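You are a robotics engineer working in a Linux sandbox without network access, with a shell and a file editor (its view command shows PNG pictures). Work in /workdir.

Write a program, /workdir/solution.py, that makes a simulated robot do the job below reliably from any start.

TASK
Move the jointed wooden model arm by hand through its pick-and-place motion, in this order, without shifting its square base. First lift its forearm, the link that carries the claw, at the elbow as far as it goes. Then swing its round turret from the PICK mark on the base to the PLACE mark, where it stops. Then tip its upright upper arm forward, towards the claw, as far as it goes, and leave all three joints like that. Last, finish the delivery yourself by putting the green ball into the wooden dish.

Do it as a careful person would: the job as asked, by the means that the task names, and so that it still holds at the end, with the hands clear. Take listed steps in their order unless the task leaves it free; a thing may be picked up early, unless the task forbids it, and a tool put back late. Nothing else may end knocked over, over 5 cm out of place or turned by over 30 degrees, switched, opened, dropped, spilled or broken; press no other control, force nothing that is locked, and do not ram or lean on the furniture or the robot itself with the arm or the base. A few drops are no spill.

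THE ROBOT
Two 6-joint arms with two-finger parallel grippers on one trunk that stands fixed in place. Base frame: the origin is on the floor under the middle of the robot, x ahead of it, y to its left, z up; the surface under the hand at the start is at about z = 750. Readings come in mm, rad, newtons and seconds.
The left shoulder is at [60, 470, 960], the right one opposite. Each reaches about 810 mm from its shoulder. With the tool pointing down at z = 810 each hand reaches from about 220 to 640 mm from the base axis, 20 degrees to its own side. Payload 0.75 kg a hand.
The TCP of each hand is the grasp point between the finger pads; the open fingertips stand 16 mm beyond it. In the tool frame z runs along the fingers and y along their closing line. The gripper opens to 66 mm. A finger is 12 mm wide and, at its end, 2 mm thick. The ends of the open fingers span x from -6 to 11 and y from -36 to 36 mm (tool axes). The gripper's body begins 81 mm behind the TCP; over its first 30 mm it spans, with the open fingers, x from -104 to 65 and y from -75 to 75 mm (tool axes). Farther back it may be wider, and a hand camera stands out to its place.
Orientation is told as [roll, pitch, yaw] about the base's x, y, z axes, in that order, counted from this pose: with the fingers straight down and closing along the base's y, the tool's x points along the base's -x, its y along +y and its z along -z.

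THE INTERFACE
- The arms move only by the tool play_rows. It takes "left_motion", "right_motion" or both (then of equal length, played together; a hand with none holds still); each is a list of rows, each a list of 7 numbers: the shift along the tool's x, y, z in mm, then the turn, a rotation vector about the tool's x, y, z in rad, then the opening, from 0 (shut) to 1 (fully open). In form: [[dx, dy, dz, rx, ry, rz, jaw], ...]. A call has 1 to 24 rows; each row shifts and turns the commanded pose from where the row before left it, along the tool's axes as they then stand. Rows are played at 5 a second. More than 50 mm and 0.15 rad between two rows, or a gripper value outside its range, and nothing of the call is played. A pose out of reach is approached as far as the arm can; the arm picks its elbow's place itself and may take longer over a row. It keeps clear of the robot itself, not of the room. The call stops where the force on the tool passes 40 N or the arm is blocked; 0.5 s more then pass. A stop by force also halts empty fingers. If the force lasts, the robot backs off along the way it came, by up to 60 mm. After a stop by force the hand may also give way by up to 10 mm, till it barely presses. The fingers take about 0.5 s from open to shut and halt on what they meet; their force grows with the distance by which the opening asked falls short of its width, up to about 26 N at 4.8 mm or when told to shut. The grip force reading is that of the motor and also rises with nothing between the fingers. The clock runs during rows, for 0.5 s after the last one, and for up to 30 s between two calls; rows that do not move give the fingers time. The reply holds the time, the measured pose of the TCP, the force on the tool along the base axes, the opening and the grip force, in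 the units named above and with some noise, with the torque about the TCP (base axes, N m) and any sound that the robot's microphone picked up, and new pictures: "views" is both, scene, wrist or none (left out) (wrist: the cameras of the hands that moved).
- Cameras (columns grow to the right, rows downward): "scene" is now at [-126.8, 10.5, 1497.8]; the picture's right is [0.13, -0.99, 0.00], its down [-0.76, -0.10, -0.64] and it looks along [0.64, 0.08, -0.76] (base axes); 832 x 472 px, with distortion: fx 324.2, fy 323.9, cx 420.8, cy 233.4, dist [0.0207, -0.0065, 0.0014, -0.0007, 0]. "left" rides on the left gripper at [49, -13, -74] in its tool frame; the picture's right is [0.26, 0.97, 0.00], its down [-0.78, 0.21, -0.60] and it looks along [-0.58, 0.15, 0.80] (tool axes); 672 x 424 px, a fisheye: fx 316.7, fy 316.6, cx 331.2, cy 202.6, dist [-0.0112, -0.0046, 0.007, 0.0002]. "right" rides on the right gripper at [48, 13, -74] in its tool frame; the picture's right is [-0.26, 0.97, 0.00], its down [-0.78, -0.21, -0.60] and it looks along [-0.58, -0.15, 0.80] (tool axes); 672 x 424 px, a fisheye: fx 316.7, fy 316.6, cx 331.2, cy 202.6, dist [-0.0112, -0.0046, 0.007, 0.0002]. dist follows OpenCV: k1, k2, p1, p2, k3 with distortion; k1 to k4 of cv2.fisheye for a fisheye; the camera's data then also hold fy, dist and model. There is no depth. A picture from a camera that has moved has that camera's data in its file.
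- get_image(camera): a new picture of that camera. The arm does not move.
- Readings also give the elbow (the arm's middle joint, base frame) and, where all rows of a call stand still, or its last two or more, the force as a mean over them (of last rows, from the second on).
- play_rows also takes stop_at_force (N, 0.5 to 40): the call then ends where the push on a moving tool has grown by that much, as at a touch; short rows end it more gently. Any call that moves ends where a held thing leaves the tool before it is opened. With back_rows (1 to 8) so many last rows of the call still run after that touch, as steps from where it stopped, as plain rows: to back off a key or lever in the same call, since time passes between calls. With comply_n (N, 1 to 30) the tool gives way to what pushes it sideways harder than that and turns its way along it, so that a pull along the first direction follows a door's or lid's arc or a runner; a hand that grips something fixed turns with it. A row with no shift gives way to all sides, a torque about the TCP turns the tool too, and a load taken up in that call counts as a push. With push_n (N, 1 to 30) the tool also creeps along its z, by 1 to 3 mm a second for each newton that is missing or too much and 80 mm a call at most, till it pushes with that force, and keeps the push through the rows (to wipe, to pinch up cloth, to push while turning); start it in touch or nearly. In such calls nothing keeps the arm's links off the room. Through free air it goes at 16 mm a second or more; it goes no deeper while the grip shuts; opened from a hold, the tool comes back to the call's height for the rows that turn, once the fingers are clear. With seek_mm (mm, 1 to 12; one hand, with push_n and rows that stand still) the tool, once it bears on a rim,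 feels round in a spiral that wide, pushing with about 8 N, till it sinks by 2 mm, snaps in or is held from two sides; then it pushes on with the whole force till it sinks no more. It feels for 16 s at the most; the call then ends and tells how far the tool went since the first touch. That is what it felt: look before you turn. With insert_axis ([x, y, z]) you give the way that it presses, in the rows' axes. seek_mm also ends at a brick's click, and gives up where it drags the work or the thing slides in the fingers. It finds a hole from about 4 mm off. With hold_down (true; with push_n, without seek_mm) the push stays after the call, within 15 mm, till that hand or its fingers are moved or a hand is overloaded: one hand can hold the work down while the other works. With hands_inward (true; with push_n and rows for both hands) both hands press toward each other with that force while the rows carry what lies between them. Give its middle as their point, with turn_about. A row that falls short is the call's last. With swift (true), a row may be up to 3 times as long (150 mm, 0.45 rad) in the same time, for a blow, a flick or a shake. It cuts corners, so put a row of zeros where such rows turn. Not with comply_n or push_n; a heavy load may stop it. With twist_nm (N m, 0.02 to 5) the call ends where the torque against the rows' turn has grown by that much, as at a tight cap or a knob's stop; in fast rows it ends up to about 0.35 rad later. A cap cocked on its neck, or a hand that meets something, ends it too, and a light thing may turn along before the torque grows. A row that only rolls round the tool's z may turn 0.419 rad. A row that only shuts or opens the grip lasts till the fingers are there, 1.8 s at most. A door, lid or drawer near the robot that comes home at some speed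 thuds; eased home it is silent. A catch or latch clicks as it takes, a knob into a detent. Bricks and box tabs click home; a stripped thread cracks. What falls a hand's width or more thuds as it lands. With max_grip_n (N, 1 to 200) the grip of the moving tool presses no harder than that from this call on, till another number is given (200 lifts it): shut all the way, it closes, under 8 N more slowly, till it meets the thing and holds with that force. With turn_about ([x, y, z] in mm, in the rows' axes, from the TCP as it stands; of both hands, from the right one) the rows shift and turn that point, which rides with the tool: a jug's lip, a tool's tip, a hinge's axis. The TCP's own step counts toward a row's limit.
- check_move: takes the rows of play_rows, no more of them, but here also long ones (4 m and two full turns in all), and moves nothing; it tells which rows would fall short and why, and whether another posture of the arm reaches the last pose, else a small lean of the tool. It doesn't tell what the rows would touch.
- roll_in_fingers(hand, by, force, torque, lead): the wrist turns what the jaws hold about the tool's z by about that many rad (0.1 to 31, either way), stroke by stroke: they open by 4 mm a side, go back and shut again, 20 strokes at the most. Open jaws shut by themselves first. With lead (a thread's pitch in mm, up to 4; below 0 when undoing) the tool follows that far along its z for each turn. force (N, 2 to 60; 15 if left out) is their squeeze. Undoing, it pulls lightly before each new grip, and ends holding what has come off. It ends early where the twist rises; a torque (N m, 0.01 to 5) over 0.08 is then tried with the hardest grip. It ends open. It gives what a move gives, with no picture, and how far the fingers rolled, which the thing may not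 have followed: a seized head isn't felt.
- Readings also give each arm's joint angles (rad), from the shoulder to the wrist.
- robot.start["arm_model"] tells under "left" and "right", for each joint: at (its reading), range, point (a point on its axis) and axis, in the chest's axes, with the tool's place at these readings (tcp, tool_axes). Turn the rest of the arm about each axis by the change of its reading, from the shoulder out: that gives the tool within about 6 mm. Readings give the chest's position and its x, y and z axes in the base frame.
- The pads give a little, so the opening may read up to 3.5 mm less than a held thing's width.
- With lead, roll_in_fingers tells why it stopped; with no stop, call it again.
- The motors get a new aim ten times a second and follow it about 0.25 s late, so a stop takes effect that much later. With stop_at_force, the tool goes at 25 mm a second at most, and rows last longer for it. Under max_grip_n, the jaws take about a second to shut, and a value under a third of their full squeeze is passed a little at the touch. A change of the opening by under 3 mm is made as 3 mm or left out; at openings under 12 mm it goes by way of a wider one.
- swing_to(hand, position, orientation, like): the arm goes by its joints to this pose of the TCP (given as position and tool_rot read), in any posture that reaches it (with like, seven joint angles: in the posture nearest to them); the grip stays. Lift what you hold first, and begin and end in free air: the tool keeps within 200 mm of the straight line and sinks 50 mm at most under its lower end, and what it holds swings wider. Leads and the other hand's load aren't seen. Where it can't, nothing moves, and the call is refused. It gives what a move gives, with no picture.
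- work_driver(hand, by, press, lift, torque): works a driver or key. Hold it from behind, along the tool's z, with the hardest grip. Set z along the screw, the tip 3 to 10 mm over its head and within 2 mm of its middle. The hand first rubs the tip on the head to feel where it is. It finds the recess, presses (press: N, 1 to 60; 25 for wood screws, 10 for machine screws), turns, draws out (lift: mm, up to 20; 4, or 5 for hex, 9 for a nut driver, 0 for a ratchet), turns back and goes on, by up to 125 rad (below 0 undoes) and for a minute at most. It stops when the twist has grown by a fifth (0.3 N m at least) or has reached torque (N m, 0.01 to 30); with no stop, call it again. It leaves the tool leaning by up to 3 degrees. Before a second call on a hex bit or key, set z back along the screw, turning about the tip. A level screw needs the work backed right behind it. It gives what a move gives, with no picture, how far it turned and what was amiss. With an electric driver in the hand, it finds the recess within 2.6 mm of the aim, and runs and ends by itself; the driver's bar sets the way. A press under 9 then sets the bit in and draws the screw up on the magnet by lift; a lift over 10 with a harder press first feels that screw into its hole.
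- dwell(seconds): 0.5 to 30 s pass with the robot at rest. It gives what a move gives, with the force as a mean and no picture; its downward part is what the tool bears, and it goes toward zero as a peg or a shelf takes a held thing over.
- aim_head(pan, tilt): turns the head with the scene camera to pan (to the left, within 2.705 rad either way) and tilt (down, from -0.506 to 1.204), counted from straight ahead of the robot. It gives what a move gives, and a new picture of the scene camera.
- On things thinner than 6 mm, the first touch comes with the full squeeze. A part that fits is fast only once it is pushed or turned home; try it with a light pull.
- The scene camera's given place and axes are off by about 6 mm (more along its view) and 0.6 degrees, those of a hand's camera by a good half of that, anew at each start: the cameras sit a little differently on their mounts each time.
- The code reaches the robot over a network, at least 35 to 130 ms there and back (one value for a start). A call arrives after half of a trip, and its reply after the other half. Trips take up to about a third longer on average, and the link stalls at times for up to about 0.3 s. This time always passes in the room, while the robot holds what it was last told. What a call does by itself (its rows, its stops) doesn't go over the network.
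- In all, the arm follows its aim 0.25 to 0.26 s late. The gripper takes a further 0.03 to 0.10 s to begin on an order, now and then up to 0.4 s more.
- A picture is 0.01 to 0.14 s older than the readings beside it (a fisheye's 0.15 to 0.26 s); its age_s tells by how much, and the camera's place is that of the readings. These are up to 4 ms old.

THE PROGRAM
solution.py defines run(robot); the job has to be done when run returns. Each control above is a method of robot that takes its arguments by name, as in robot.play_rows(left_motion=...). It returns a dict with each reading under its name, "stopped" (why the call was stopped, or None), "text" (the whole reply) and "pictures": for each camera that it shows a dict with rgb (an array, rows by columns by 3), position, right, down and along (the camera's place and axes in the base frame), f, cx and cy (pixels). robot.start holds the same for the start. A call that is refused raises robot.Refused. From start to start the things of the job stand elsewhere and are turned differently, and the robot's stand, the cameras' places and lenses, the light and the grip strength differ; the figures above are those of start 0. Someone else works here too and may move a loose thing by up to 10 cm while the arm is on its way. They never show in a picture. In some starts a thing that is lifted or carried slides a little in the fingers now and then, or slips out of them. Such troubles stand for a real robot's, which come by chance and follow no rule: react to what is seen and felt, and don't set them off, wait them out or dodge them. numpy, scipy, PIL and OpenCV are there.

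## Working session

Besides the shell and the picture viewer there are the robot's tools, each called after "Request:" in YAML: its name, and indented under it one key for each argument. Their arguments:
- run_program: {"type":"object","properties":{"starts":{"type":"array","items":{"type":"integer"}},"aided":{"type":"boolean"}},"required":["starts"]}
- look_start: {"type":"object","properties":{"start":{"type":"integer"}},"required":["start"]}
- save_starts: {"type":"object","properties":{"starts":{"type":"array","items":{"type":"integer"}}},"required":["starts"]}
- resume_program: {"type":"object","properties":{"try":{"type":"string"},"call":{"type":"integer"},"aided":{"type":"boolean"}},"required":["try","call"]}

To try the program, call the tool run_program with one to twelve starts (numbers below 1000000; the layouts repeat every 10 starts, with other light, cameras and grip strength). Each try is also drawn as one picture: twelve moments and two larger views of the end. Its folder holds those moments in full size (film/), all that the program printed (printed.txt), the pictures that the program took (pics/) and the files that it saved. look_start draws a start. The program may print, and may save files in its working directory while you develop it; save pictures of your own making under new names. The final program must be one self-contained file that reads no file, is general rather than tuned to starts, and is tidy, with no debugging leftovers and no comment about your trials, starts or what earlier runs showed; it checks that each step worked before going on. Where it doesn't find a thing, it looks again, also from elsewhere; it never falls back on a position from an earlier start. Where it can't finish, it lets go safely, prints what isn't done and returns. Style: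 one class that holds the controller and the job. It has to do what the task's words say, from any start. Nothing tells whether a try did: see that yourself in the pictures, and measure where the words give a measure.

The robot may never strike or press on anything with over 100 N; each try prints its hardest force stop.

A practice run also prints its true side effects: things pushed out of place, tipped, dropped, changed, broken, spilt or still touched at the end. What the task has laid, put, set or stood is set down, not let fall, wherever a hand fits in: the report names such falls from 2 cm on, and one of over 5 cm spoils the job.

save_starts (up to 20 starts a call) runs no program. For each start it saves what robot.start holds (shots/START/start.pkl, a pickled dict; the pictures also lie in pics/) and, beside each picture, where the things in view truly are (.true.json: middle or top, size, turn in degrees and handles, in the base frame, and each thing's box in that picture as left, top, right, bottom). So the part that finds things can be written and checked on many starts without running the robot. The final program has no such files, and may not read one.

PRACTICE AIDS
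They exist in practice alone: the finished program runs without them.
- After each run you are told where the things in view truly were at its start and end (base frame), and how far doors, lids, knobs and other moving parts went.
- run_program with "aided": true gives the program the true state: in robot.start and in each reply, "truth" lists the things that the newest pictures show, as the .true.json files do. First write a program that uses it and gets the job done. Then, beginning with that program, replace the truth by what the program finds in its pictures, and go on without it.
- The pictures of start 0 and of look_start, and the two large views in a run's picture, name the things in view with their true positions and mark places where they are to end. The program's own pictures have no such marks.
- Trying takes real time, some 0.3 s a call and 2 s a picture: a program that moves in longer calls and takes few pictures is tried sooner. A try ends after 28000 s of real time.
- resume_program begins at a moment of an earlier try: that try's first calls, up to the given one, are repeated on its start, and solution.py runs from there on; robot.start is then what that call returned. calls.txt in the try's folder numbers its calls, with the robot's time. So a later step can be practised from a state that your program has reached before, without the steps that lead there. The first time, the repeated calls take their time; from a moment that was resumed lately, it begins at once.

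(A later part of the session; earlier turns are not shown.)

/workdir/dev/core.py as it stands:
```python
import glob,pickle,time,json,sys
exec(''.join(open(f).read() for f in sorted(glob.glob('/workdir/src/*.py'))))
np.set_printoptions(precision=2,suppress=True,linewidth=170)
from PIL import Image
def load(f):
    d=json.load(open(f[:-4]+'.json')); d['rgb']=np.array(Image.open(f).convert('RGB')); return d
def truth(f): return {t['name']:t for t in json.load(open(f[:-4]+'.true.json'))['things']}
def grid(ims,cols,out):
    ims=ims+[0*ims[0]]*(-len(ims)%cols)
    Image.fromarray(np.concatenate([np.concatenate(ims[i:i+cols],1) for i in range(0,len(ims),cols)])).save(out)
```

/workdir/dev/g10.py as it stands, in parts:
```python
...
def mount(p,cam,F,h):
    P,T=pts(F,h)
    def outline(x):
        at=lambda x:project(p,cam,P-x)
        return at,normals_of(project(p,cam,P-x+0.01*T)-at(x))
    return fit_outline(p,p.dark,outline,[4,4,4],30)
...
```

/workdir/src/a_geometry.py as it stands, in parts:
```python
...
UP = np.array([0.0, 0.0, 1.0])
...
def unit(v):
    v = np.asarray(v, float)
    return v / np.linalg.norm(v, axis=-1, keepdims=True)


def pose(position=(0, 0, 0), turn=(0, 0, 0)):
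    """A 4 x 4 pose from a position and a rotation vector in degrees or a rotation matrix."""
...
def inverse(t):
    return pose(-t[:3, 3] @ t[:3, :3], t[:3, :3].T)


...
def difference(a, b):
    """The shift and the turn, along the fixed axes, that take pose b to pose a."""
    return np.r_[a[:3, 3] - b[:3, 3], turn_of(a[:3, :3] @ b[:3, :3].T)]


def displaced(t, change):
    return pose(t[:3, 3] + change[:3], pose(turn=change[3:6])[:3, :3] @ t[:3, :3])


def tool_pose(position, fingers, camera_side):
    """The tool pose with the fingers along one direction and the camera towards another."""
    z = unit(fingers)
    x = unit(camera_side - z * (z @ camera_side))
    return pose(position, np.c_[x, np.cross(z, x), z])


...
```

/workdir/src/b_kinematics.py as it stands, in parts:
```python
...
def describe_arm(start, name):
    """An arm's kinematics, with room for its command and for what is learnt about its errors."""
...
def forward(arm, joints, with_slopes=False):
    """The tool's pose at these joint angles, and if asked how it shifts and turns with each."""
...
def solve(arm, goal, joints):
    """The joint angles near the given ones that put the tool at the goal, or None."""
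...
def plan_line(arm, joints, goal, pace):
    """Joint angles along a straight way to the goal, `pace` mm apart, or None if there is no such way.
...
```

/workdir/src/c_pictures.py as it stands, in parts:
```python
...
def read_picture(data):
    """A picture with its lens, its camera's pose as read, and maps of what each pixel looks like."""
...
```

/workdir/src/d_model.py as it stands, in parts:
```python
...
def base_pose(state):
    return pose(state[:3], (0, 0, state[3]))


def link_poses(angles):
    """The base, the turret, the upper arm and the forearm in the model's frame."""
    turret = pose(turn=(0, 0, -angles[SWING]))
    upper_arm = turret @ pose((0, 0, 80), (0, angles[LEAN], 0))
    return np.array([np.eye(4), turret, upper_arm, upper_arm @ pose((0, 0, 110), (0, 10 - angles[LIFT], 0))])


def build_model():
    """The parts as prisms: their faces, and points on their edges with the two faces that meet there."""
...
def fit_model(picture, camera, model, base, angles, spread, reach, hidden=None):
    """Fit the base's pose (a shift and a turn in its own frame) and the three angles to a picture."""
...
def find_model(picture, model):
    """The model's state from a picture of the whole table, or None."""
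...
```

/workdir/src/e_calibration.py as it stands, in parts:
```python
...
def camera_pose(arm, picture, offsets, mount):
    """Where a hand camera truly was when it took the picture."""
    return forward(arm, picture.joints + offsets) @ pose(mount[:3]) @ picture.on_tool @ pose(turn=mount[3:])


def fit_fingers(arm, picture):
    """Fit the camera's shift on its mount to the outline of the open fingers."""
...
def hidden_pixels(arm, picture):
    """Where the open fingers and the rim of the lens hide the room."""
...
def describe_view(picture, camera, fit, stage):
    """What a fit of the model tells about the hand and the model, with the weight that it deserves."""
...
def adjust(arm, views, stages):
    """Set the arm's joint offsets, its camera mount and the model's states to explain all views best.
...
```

View /workdir/view/h1_2.png

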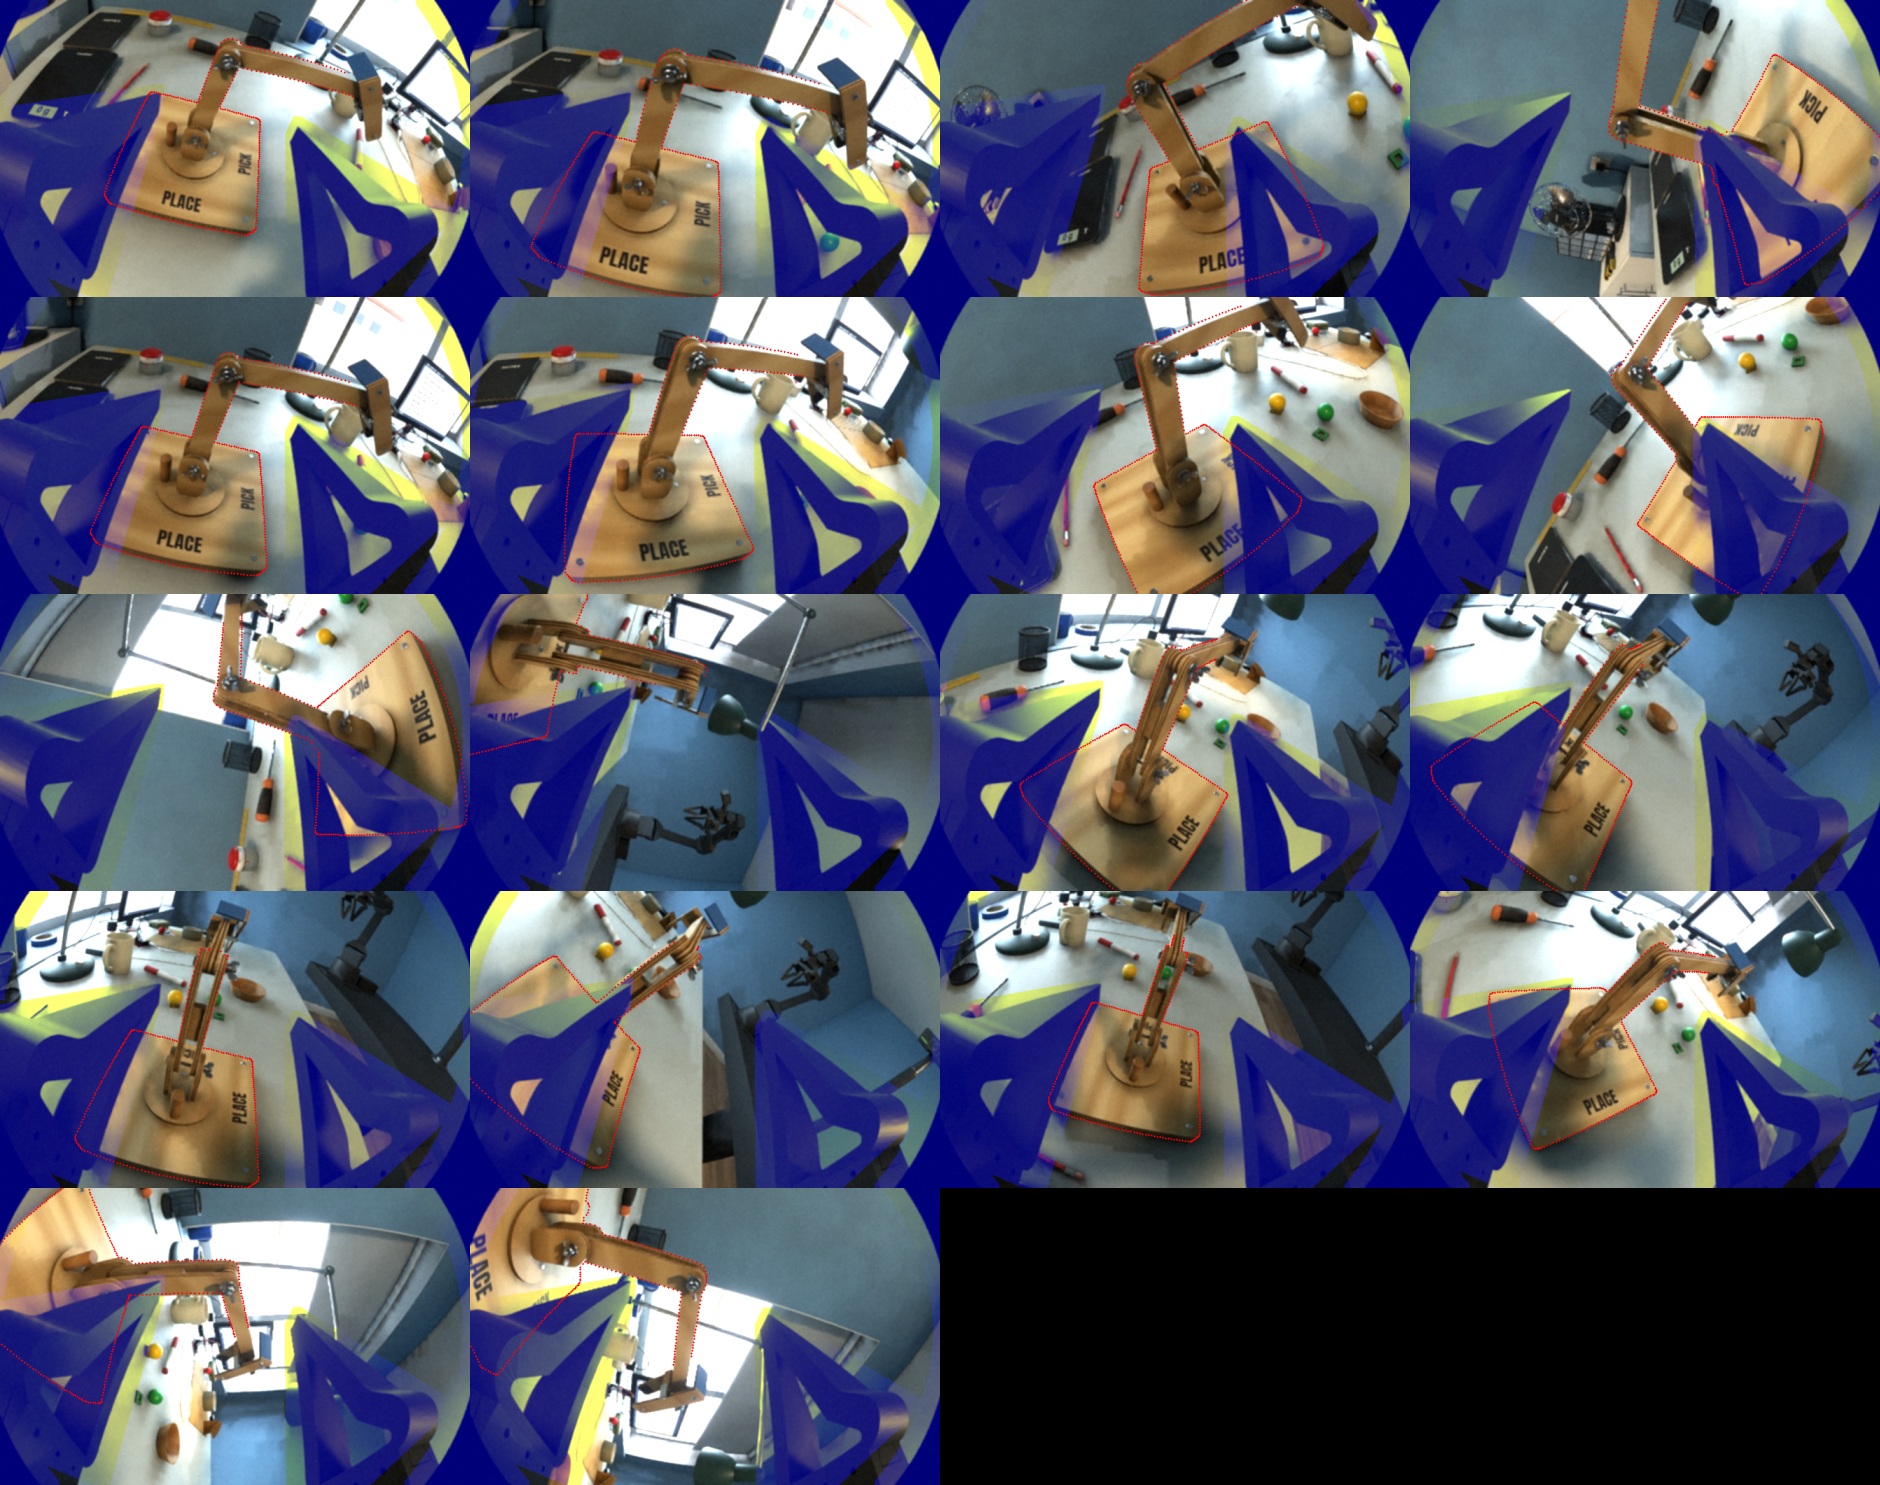

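```bash
cd /workdir && python3 -W error - <<'E' 2>&1 | tail -40
exec(open('/workdir/dev/core.py').read())
try: m=build_model(); print('ok',np.isnan(m.points).any())
except Exception as e: print('build',e)
np.set_printoptions(precision=3)
import warnings; warnings.simplefilter('ignore')
for s in (1,2,6):
  st=pickle.load(open(f'runs/011_start{s}/start.pkl','rb')); arm=describe_arm(st,'left')
  for v in (5,15,16,17):
    d=pickle.load(open(f'runs/011_start{s}/v{v:02d}_left.pkl','rb')); print(s,v,d['left_joint angles'],d['left_position'],d['cmd'][0],d['pictures']['left'].get('age_s'),d['left_wrist_force'])
E
```

```text
Exception ignored in: <_io.FileIO name='/workdir/dev/core.py' mode='rb' closefd=True>
Traceback (most recent call last):
  File "<stdin>", line 1, in <module>
ResourceWarning: unclosed file <_io.TextIOWrapper name='/workdir/dev/core.py' mode='r' encoding='UTF-8'>
Exception ignored in: <_io.FileIO name='/workdir/src/a_geometry.py' mode='rb' closefd=True>
Traceback (most recent call last):
  File "<string>", line 2, in <genexpr>
ResourceWarning: unclosed file <_io.TextIOWrapper name='/workdir/src/a_geometry.py' mode='r' encoding='UTF-8'>
Exception ignored in: <_io.FileIO name='/workdir/src/b_kinematics.py' mode='rb' closefd=True>
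Traceback (most recent call last):
  File "<string>", line 2, in <genexpr>
ResourceWarning: unclosed file <_io.TextIOWrapper name='/workdir/src/b_kinematics.py' mode='r' encoding='UTF-8'>
Exception ignored in: <_io.FileIO name='/workdir/src/c_pictures.py' mode='rb' closefd=True>
Traceback (most recent call last):
  File "<string>", line 2, in <genexpr>
ResourceWarning: unclosed file <_io.TextIOWrapper name='/workdir/src/c_pictures.py' mode='r' encoding='UTF-8'>
Exception ignored in: <_io.FileIO name='/workdir/src/d_model.py' mode='rb' closefd=True>
Traceback (most recent call last):
  File "<string>", line 2, in <genexpr>
ResourceWarning: unclosed file <_io.TextIOWrapper name='/workdir/src/d_model.py' mode='r' encoding='UTF-8'>
Exception ignored in: <_io.FileIO name='/workdir/src/e_calibration.py' mode='rb' closefd=True>
Traceback (most recent call last):
  File "<string>", line 2, in <genexpr>
ResourceWarning: unclosed file <_io.TextIOWrapper name='/workdir/src/e_calibration.py' mode='r' encoding='UTF-8'>
ok False
1 5 [0.864, 0.564, 0.0, 1.976, 0.618, -1.021, 2.789] [494.6, 112.6, 926.6] [495.167 112.591 950.   ] 0.179 [6.5, -9.8, -11.2]
1 15 [0.428, 0.346, 0.0, 2.108, -0.536, -0.735, -2.442] [515.0, 187.4, 948.9] [513.4   186.6   969.101] 0.194 [12.6, -3.8, -9.7]
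1 16 [0.812, 0.463, 0.0, 2.124, 0.534, -1.058, -2.208] [485.3, 150.8, 942.5] [486.634 147.622 950.   ] 0.196 [-5.0, 8.1, 6.6]
1 17 [1.019, 0.614, 0.0, 1.806, 1.147, -1.211, -2.231] [479.5, 112.8, 943.0] [480. 110. 950.] 0.185 [-4.3, 11.4, 5.1]
2 5 [0.653, 0.424, 0.0, 2.257, 0.344, -1.101, 2.979] [495.1, 213.3, 933.9] [495.167 212.591 950.   ] 0.174 [6.8, -7.1, -6.5]
2 15 [0.134, 0.271, 0.0, 2.224, -0.874, -0.89, -2.281] [513.2, 288.2, 952.9] [513.4   286.6   969.101] 0.17 [11.3, 0.6, -8.1]
2 16 [0.569, 0.349, 0.0, 2.363, 0.243, -1.141, -2.03] [486.4, 249.0, 946.2] [486.634 247.622 950.   ] 0.174 [0.5, 1.6, 6.9]
2 17 [0.866, 0.45, 0.0, 2.149, 0.946, -1.216, -2.018] [479.6, 211.9, 944.0] [480. 210. 950.] 0.166 [-6.0, 8.7, 5.4]
6 5 [0.909, 0.312, 0.0, 2.515, 0.592, -1.285, 2.955] [396.2, 211.6, 937.0] [395.167 212.591 950.   ] 0.226 [5.3, -9.4, -12.8]
6 15 [0.199, 0.042, 0.0, 2.576, -0.731, -0.956, -2.435] [415.3, 287.1, 957.8] [413.4   286.6   969.101] 0.239 [13.0, 0.2, -11.1]
6 16 [0.84, 0.229, 0.0, 2.651, 0.51, -1.328, -2.061] [384.0, 250.4, 946.4] [386.634 247.622 950.   ] 0.248 [-4.7, 7.7, 9.1]
6 17 [1.133, 0.349, 0.0, 2.363, 1.173, -1.382, -1.979] [379.7, 213.4, 946.3] [380. 210. 950.] 0.232 [-3.1, 10.4, 7.5]
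```

```bash
cd /workdir && sed -i 's|return v / np.linalg.norm(v, axis=-1, keepdims=True)|return v / (np.linalg.norm(v, axis=-1, keepdims=True) + 1e-12)|' src/a_geometry.py && cat > src/g_job.py <<'E'

# ------------------------------------------------------------------------------------ the job

STEP_NAMES = {LIFT: "lift the forearm", SWING: "swing the turret to PLACE", LEAN: "tip the upper arm forward"}
TRIES = 4
GRIP = np.array([62.0, 6.0, 0.0])            # where the forearm is pinched, in its own frame
SIDEWAYS_POSTURE = np.array([1.0, 0.5, 1.8, 1.2, -1.0, 2.2])


class Delivery:
    """The controller of both arms and the job. A step that cannot be done raises RuntimeError."""

    def __init__(self, robot):
        self.robot, self.readings = robot, dict(robot.start)
        self.left, self.right = (describe_arm(robot.start, name) for name in ("left", "right"))
        for arm in (self.left, self.right):
            arm.command = self.read_pose(arm)
        self.model, self.views, self.stages = build_model(), [], []

    # ---- reading and moving

    def call(self, control, **arguments):
        reply = getattr(self.robot, control)(**arguments)
        self.readings.update(reply)
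        return reply

    def read_pose(self, arm):
        turn = Rotation.from_euler("xyz", self.readings[f"{arm.name}_tool_rot"]).as_matrix()
        return pose(self.readings[f"{arm.name}_position"], turn @ FINGERS_DOWN)

    def joints(self, arm):
        """The joint angles that go with the tool's pose as read."""
        angles = np.array(self.readings[f"{arm.name}_joint angles"])[MOVING]
        solved = solve(arm, self.read_pose(arm), angles)
        return angles if solved is None else solved

    def tool(self, arm):
        """Where the tool truly is, as far as the arm's errors are known."""
        return forward(arm, self.joints(arm) + arm.offsets)

    def gap(self, arm):
        return self.readings[f"{arm.name}_finger_gap"]

    def play(self, arm, commands):
        """Command these poses, one a row. Tells whether the arm went all the way."""
        rows = []
        for command in commands:
            change = difference(command, arm.command)
            count = int(max(np.linalg.norm(change[:3]) / 48, np.linalg.norm(change[3:]) / 8.4)) + 1
            for _ in range(count):
                axes = arm.command[:3, :3]
                rows.append([*change[:3] @ axes / count, *np.radians(change[3:]) @ axes / count, arm.jaw])
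                arm.command = displaced(arm.command, change / count)
        for first in range(0, len(rows), 24):
            if self.call("play_rows", **{f"{arm.name}_motion": np.array(rows[first:first + 24]).tolist()})["stopped"]:
                self.swing(arm, self.joints(arm) + arm.lead.mean(0))   # a stop leaves the command unknown
                return False
        return True

    def swing(self, arm, joints):
        arm.command = forward(arm, joints)
        with warnings.catch_warnings():
            warnings.simplefilter("ignore")   # roll and yaw are one and the same for a level tool
            orientation = Rotation.from_matrix(arm.command[:3, :3] @ FINGERS_DOWN).as_euler("xyz")
        self.call("swing_to", hand=arm.name, position=arm.command[:3, 3].tolist(),
                  orientation=orientation.tolist(), like=np.insert(joints, 2, 0).tolist())

    def set_jaw(self, arm, jaw):
        arm.jaw = jaw
        self.play(arm, [arm.command] * 3)

    def follow(self, arm, path):
        """Go along true joint angles. The command leads each joint by its friction, which is learnt."""
        last = self.joints(arm)
        lead = solve(arm, arm.command, last)
        lead = arm.lead.mean(0) if lead is None else np.clip(lead - last, *np.sort(arm.lead, axis=0))
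        commands = []
        for joints in path - arm.offsets:
            moving = np.array([joints < last - 1e-3, joints > last + 1e-3])
            lead = np.where(moving.any(0), (moving * arm.lead).sum(0), lead)
            commands.append(forward(arm, joints + lead))
            last = np.where(moving.any(0), joints, last)
        if not self.play(arm, commands):
            return False
        arm.lead = np.clip(arm.lead + 0.5 * moving * (last - self.joints(arm)), LEAD - LEAD_RANGE, LEAD + LEAD_RANGE)
        return True

    def step(self, arm, goal, pace=20.0):
        """Go straight to a true pose, at `pace` mm a row. Tells whether nothing stopped the arm."""
        path = plan_line(arm, self.joints(arm) + arm.offsets, goal, pace)
        if path is None:
            raise RuntimeError(f"the {arm.name} hand cannot reach {goal[:3, 3].round()}")
        return self.follow(arm, path)

    def move(self, arm, goal, pace=20.0, within=np.inf):
        """Go to a true pose through free air, and close in on it till it is within so many mm."""
        for _ in range(5):
            if not self.step(arm, goal, pace):
                raise RuntimeError(f"something is in the way of the {arm.name} hand")
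            if np.linalg.norm(self.tool(arm)[:3, 3] - goal[:3, 3]) <= within:
                break

    # ---- looking

    def picture(self, camera):
        return read_picture(self.call("get_image", camera=camera)["pictures"][camera])

    def hand_picture(self, arm):
        self.call("dwell", seconds=0.7)   # the picture is older than the readings
        picture = self.picture(arm.name)
        picture.joints, picture.on_tool = self.joints(arm), inverse(self.read_pose(arm)) @ picture.pose
        picture.camera = camera_pose(arm, picture, arm.offsets, arm.mount)
        picture.hidden = hidden_pixels(arm, picture)
        return picture

    def measure_mount(self, arm, picture):
        """Learn from the fingers in a picture how the camera sits, unless that is known already."""
        if not arm.mount_guess.any():
            fit = fit_fingers(arm, picture)
            if fit.share > 0.6:
                arm.mount_guess[:3], arm.mount[:3], arm.mount_spread[:3] = fit.x, fit.x, 0.7

    def search(self, find, name):
        """Find a thing with the head camera, turning the head if it is not seen."""
        for attempt, (pan, tilt) in enumerate([(0, 0), (0.0, 0.95), (0.4, 0.85), (-0.4, 0.85), (0.0, 0.7)]):
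            if attempt:
                self.call("aim_head", pan=pan, tilt=tilt)
                self.call("dwell", seconds=0.5)
            found = find(self.picture("scene"))
            if found is not None:
                return found
        raise RuntimeError(f"the {name} is not to be seen")

    def park(self):
        """Draw both hands in and to their sides, fingers down."""
        for arm, place in ((self.left, (300, 420, 1100)), (self.right, (230, -330, 1080))):
            inward = self.tool(arm)
            inward[0, 3] = min(inward[0, 3], place[0])
            self.move(arm, inward, pace=30)
            self.move(arm, pose(place, FINGERS_DOWN), pace=30)
            self.swing(arm, self.joints(arm) + LEAD.mean(0))
            self.measure_mount(arm, self.hand_picture(arm))

    # ---- the wooden model

    @property
    def state(self):
        return self.stages[-1].state

    def begin_stage(self, change, spread):
        state = change + (self.state if self.stages else 0)
        self.stages.append(SimpleNamespace(state=state, change=change, spread=np.array(spread, float)))

    def viewpoint(self, swing, back, height, ahead, pitch=0, roll=0):
        """A tool pose that faces the side of the model's arm as it stands at this swing."""
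        side = base_pose(self.state) @ pose((0, 0, 0), (0, 0, -swing)) @ pose((ahead, 0, height), (-pitch, 0, 0))
        return side @ tool_pose((0, -back, 0), (0, 1, 0), UP) @ pose(turn=(0, 0, roll))

    def observe(self, viewpoint, guesses=(), wide=False):
        """Look at the model from a viewpoint and refine all that is known. Tells whether it was seen."""
        self.move(self.left, viewpoint)
        picture = self.hand_picture(self.left)
        self.measure_mount(self.left, picture)
        base, angles, camera = base_pose(self.state), self.state[4:], picture.camera

        def best_of(starts, spread):
            return max((fit_model(picture, camera, self.model, *start[:2], spread, start[2], picture.hidden)
                        for start in starts), key=lambda fit: fit.count)

        fit = best_of([(base, a, reach) for a in (angles, *guesses) for reach in (8, 18, 30)],
                      (8, 8, 8, 2, 2, 2, 4, 4, 4))
        if wide or fit.share < 0.6:
            turns = [camera @ pose(turn=(a, b, 0)) @ inverse(camera) for a in (-5, 0, 5) for b in (-5, 0, 5)]
            fit = best_of([(fit.base, fit.angles, 8)] + [(turn @ base, a, 18) for turn in turns
                                                         for a in (angles, *guesses)], (15, 15, 15, 3, 3, 3, 4, 4, 4))
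        if fit.share < 0.55 or fit.count < 50:
            return False
        self.views.append(describe_view(picture, camera, fit, len(self.stages) - 1))
        adjust(self.left, self.views, self.stages)
        return True

    def survey_model(self):
        """Find the model, then learn the left arm's errors by looking at it from along the hand's way."""
        self.begin_stage(self.search(lambda picture: find_model(picture, self.model), "wooden model"),
                         (15, 15, 3, 2, 3, 3, 4))
        joints = solve(self.left, self.viewpoint(0, 130, 230, 20, pitch=15), SIDEWAYS_POSTURE)
        if joints is None:
            raise RuntimeError("the wooden model is out of reach")
        self.swing(self.left, joints)
        tour = [(0, 130, 190, 20, 15), (0, 80, 200, 40), (0, 80, 200, 60, 0, 90), (45, 90, 200, 30, 0, 60),
                (90, 90, 200, 20), (90, 130, 220, 0, 10), (45, 110, 200, 0, 10)]
        for place in tour:
            self.observe(self.viewpoint(*place), wide=len(self.views) < 2)
        if len(self.views) < 4:
            raise RuntimeError("the hand camera does not make out the wooden model")

    def grip_pose(self, angles, back=0.0, low=0.0, roll=0.0):
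        """The tool pose that pinches the forearm, drawn back, lowered or rolled the way it lifts."""
        hand = tool_pose(GRIP - (0, back, 0), (0, 1, 0), np.array([-1.0, 0, 0])) @ pose(turn=(0, 0, -roll))
        return pose((0, 0, -low)) @ base_pose(self.state) @ link_poses(angles)[3] @ hand

    def pinch_forearm(self):
        angles = self.state[4:]
        self.move(self.left, self.grip_pose(angles, back=110, low=5))
        self.move(self.left, self.grip_pose(angles, back=35, low=4), pace=15)
        self.move(self.left, self.grip_pose(angles, low=0.5), pace=10, within=1.2)
        self.set_jaw(self.left, 0.0)
        return self.holds_forearm()

    def holds_forearm(self):
        return 10 < self.gap(self.left) < 22

    def lead_joint(self, joint):
        """Lead the pinched forearm along one joint's arc to its stop. Returns the angles reached."""
        angles = self.state[4:].copy()
        pace, overrun, low, roll = {LIFT: (1.5, 0.5, 0.5, 2.3), SWING: (2.0, 2.5, 0.5, 1.0),
                                    LEAN: (1.5, 2.5, 0.5, 1.0)}[joint]
        end = STOP_ANGLES[joint] + overrun
        for angle in np.r_[np.arange(angles[joint] + pace / 2, end, pace), end, end]:
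            angles[joint] = angle
            if not self.step(self.left, self.grip_pose(angles, low=low, roll=roll)) or not self.holds_forearm():
                return angles
        for roll in (3.0, 4.5):   # the wrist seats the elbow against its stop
            self.step(self.left, self.grip_pose(angles, low=low, roll=roll))
        return angles

    def release_forearm(self):
        self.set_jaw(self.left, 1.0)
        self.move(self.left, self.tool(self.left) @ pose((0, 0, -110)), pace=15)

    def check_model(self, joint, reached):
        """Measure the model anew after the hand has worked on a joint."""
        before = self.state[4:].copy()
        expected = np.minimum(reached, STOP_ANGLES)
        spread = np.full(3, 4.0)
        spread[joint] = 15
        self.begin_stage(np.r_[np.zeros(4), expected - before], (1.5, 1.5, 0.3, 0.7, *spread))
        guesses = np.linspace(before, expected, int(np.abs(expected - before).max() / 7) + 2)[:-1]
        swing, seen = expected[SWING], 0
        for place in [(120, 215, 30), (130, 200, 30, 35), (100, 200, 50, 15, 30), (140, 230, 0, 20, -20)]:
            seen += self.observe(self.viewpoint(swing, *place), guesses)
            if seen == 2:
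                return
        raise RuntimeError("the hand camera does not make out the wooden model")

    def at_stop(self, joint, tolerance=1.5):
        return self.state[4 + joint] > STOP_ANGLES[joint] - tolerance

    def move_joint(self, joint):
        for _ in range(TRIES):
            reached = self.lead_joint(joint) if self.pinch_forearm() else self.state[4:]
            self.release_forearm()
            self.check_model(joint, reached)
            if self.at_stop(joint):
                return
        raise RuntimeError("the joint does not reach its stop")

    def run(self):
        self.park()
        self.survey_model()
        for joint in STEP_NAMES:
            self.move_joint(joint)
E
cat > src/z_run.py <<'E'


def run(robot):
    Delivery(robot).run()
E
cat > dev/harness.py <<'E'


# ---- development harness
import pickle, time
np.set_printoptions(precision=1, suppress=True, linewidth=200)
def tr2(l):
    T={t['name']:t for t in l.get('truth') or []}
    g=lambda n,k:T[n][k] if n in T else None
    up=g('wooden upper arm','now')
    return [g('wooden turret','now'),None if up is None else round(30-up,1),g('wooden forearm','now'),g('wooden turret','pivot'),g('wooden arm','yaw'),g('wooden arm','tilt')]
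class Dev(Delivery):
    verbose=False; n=0; VERB=()
    def step(s,arm,goal,pace=20.0):
        r=super().step(arm,goal,pace)
        if s.verbose:
            q=s.joints(arm); print('   ',difference(s.tool(arm),goal),np.round((solve(arm,arm.command,q)-q)*1000).astype(int),s.gap(arm),tr2(s.readings),s.readings['stopped'] or '')
        return r
    def call(s,c,**a):
        r=super().call(c,**a)
        if r.get('stopped'): print('STOPPED',c,r['stopped'])
        if 'sound' in r and r['sound']: print('SOUND',r['sound'])
        return r
    def hand_picture(s,arm):
        p=super().hand_picture(arm); s.n+=1; s.pic=p
        pickle.dump(dict(data=s.readings['pictures'][arm.name],joints=p.joints,on_tool=p.on_tool,camera=p.camera,arm=arm,truth=s.readings.get('truth'),state=s.state if s.stages else None),open(f'p{s.n:02d}.pkl','wb'))
        return p
    def observe(s,*a,**k):
        r=super().observe(*a,**k)
        print('obs',s.n,r,s.state,s.views[-1].angles if r else '',tr2(s.readings)); return r
    def pinch_forearm(s):
        r=super().pinch_forearm(); print('pinch',r,difference(s.tool(s.left),s.grip_pose(s.state[4:])),s.gap(s.left),tr2(s.readings),'t',s.readings['time']); return r
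    def lead_joint(s,j):
        s.verbose=j in s.VERB; r=super().lead_joint(j); s.verbose=False; print('led',j,tr2(s.readings)); return r
    def release_forearm(s):
        super().release_forearm(); print('released',tr2(s.readings))
    def survey_model(s):
        super().survey_model(); print('offsets',np.degrees(s.left.offsets),s.left.mount,s.left.mount_guess[:3],'t',s.readings['time'])
E
cat > dev/b.sh <<'E'
cd /workdir
if [ -z "$1" ]; then cat src/*.py > solution.py; else (cat src/[a-y]*.py dev/harness.py; echo "$1") > solution.py; fi
python3 -c "import ast;ast.parse(open('solution.py').read())"
E
sh dev/b.sh "Dev.VERB=(0,1,2)
def run(robot): Dev(robot).run()"
```

```text
(no output)
```

Request:
run_program:
  starts: [1]
  aided: true

```text
start 1: the program ran to its end; ended at 227 s after 179 calls; force stops 0; side effects: none; picture: runs/012_start1/film.png
truly, at the start (base frame, mm): wooden forearm middle [593.0, -4.0, 946.0], turned to 21.9 degrees (shut 0.0, open 50.0); wooden turret middle [590.0, 113.0, 791.0], turned to 0.0 degrees (shut 0.0, open 90.0); wooden upper arm middle [590.0, 105.0, 884.0], turned to 25.0 degrees (shut 0.0, open 25.0); green ball middle [545.0, -239.0, 766.0], turned 172.0 degrees; wooden dish top [340.0, -179.0, 754.0], turned -176.0 degrees; upper wing nut middle [573.0, 100.0, 939.0], turned to -0.0 degrees (shut 0.0, open -180.0); blue claw tab middle [575.0, -47.0, 952.0], turned to -6.0 degrees (shut -6.0, open 16.0); wooden dish middle [340.0, -179.0, 765.0], turned -176.0 degrees; lower wing nut middle [567.0, 110.0, 830.0], turned to 0.0 degrees (shut 0.0, open -180.0); lamp shade middle [576.0, -304.0, 1127.0], turned to -0.0 degrees (shut 0.0, open -35.0); wooden arm middle [590.0, 110.0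, 762.0], turned -90.0 degrees; green ball seat middle [550.0, -130.0, 752.0], turned -90.0 degrees
truly, at the end (base frame, mm): wooden forearm middle [425.0, 114.0, 929.0], turned to 45.7 degrees (shut 0.0, open 50.0); wooden turret middle [587.0, 108.0, 791.0], turned to 90.0 degrees (shut 0.0, open 90.0); wooden upper arm middle [557.0, 109.0, 877.0], turned to -0.0 degrees (shut 0.0, open 25.0); green ball middle [545.0, -239.0, 766.0], turned 172.0 degrees; wooden dish top [340.0, -179.0, 754.0], turned -176.0 degrees; upper wing nut middle [530.0, 128.0, 925.0], turned to -0.0 degrees (shut 0.0, open -180.0); lower wing nut middle [585.0, 131.0, 830.0], turned to -0.0 degrees (shut 0.0, open -180.0); blue claw tab middle [382.0, 135.0, 934.0], turned to -6.0 degrees (shut -6.0, open 16.0); wooden arm middle [584.0, 108.0, 762.0], turned -93.0 degrees; kitchen scale tare button middle [599.0, 338.0, 769.0], slid to -0.0 (shut 0.0, open 2.0); pencil middle [710.0, 270.0, 754.0], turned -10.0 degrees; kitchen scale middle [680.0, 400.0, 759.0], turned -85.0 degrees; lamp shade middle [576.0, -304.0, 1127.0], turned to -0.0 degrees (shut 0.0, open -35.0); wooden dish middle [340.0, -179.0, 765.0], turned -176.0 degrees; yellow ball middle [650.0, -130.0, 770.0], turned -90.0 degrees; green ball seat middle [550.0, -130.0, 752.0], turned -90.0 degrees
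truly, parts that move: wooden forearm turns from 0 (shut) to 50 (open) degrees: 21.9 at the start, 21.9 to 50 on the way, 45.7 at the end; wooden turret turns from 0 (shut) to 90 (open) degrees: 0 at the start, 0 to 90 on the way, 90 at the end; wooden upper arm turns from 0 (shut) to 25 (open) degrees: 25 at the start, -0 to 25 on the way, -0 at the end; upper wing nut turns from 0 (shut) to -180 (open) degrees: -0 at the start, -0 to -0 on the way, -0 at the end; blue claw tab turns from -6 (shut) to 16 (open) degrees: -6 at the start, -6 to -6 on the way, -6 at the end; lower wing nut turns from 0 (shut) to -180 (open) degrees: 0 at the start, 0 to 0 on the way, -0 at the end; lamp shade turns from 0 (shut) to -35 (open) degrees: -0 at the start, -0 to -0 on the way, -0 at the end; kitchen scale tare button slides from 0 (shut) to 2 (open) mm: -0 at the start, -0 to -0 on the way, -0 at the end
-1.8 -0.1  1.   1.8 -1.  -1.7] [ 11   9  37  66 -13 -25] 14.0 [90.0, 12.4, 49.3, [587.0, 110.0, 777.0], -92.0, 0] 
    [-1.7 -0.4  1.   1.1 -0.8 -1.6] [ 11   7  36  54  -7 -19] 14.0 [89.8, 13.9, 49.2, [587.0, 110.0, 777.0], -92.0, 0] 
    [-1.5  0.   1.4  1.9 -0.8 -1.3] [ 11 -31  32  63 -15 -27] 14.0 [90.0, 15.2, 49.2, [587.0, 110.0, 777.0], -92.0, 0] 
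    [-2.2  0.1  0.7  1.7 -1.  -1.5] [ 11  13  31  62 -13 -19] 14.0 [90.0, 17.0, 49.2, [587.0, 110.0, 777.0], -92.0, 0] 
    [-2.   0.5  0.7  1.5 -1.  -1.6] [ 12  15  32  60 -11 -19] 14.0 [90.0, 18.5, 49.2, [587.0, 110.0, 777.0], -92.0, 0] 
    [-2.4  0.3 -0.   1.3 -1.1 -1.7] [ 12  14  32  57  -6 -13] 14.0 [90.0, 20.2, 49.1, [587.0, 110.0, 777.0], -92.0, 0] 
    [-3.3  0.5 -0.7  1.3 -1.2 -1.9] [12 14 31 60 -4 -9] 14.0 [89.9, 22.2, 49.1, [587.0, 110.0, 777.0], -92.0, 0] 
    [-2.9  0.2 -0.8  1.2 -1.3 -1.8] [12 13 32 58 -1 -6] 14.0 [89.8, 23.5, 48.8, [587.0, 110.0, 777.0], -92.0, 0] 
    [-3.   0.2 -1.2  1.3 -1.3 -1.9] [12 13 32 60  0 -7] 14.0 [89.8, 25.1, 48.7, [587.0, 110.0, 777.0], -92.0, 0] 
    [-2.9  0.2 -1.3  1.6 -1.3 -2. ] [ 12  14  35  67   0 -13] 14.0 [89.9, 26.5, 48.6, [587.0, 110.0, 777.0], -92.0, 0] 
    [-3.6  0.1 -2.4  1.5 -1.8 -1.8] [11 14 28 60 -1  4] 14.0 [89.8, 28.5, 48.6, [587.0, 110.0, 777.0], -92.0, 0] 
    [-3.5  0.4 -2.6  1.6 -1.2 -1.8] [ 11  15  27  61 -12  -7] 14.4 [89.9, 30.0, 48.5, [587.0, 110.0, 777.0], -92.0, 0] 
    [-1.1  0.6  0.1  1.4 -0.8 -1.6] [ 14  16  34  61 -14 -21] 14.0 [90.0, 30.0, 48.2, [586.0, 110.0, 777.0], -92.0, 0] 
    [-0.4  1.5  1.4  1.2 -1.2 -1.3] [ 15  19  31  55 -14 -11] 14.0 [90.0, 30.0, 46.5, [585.0, 108.0, 777.0], -93.0, 0] 
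    [ 0.4  1.6  2.5  1.1 -1.  -1.3] [ 16  19  33  54 -15 -18] 14.0 [90.0, 30.0, 46.0, [584.0, 108.0, 777.0], -93.0, 0] 
    [ 0.2  1.8  2.1  1.1 -1.  -1.3] [ 16  19  32  54 -15 -16] 14.0 [90.0, 30.0, 45.9, [584.0, 108.0, 777.0], -93.0, 0] 
    [ 0.1  1.8  1.9  0.9 -2.4 -1.1] [ 16  19  29  49 -14  18] 14.0 [90.0, 30.0, 45.7, [584.0, 108.0, 777.0], -93.0, 0] 
    [-0.1  1.9  2.   0.8 -2.8 -1.1] [ 16  19  27  47 -14  26] 14.4 [90.0, 30.0, 45.7, [584.0, 108.0, 777.0], -93.0, 0] 
led 1 [90.0, 30.0, 45.7, [584.0, 108.0, 777.0], -93.0, 0]
released [90.0, 30.0, 45.7, [584.0, 108.0, 777.0], -93.0, 0]
obs 14 True [582.8 107.8 749.5 -93.2  91.9  29.4  46.3] [92.7 27.1 45.2] [90.0, 30.0, 45.7, [584.0, 108.0, 777.0], -93.0, 0]
obs 15 True [582.4 107.6 749.1 -93.1  89.7  30.5  45.9] [89.  32.4 46.7] [90.0, 30.0, 45.7, [584.0, 108.0, 777.0], -93.0, 0]
```

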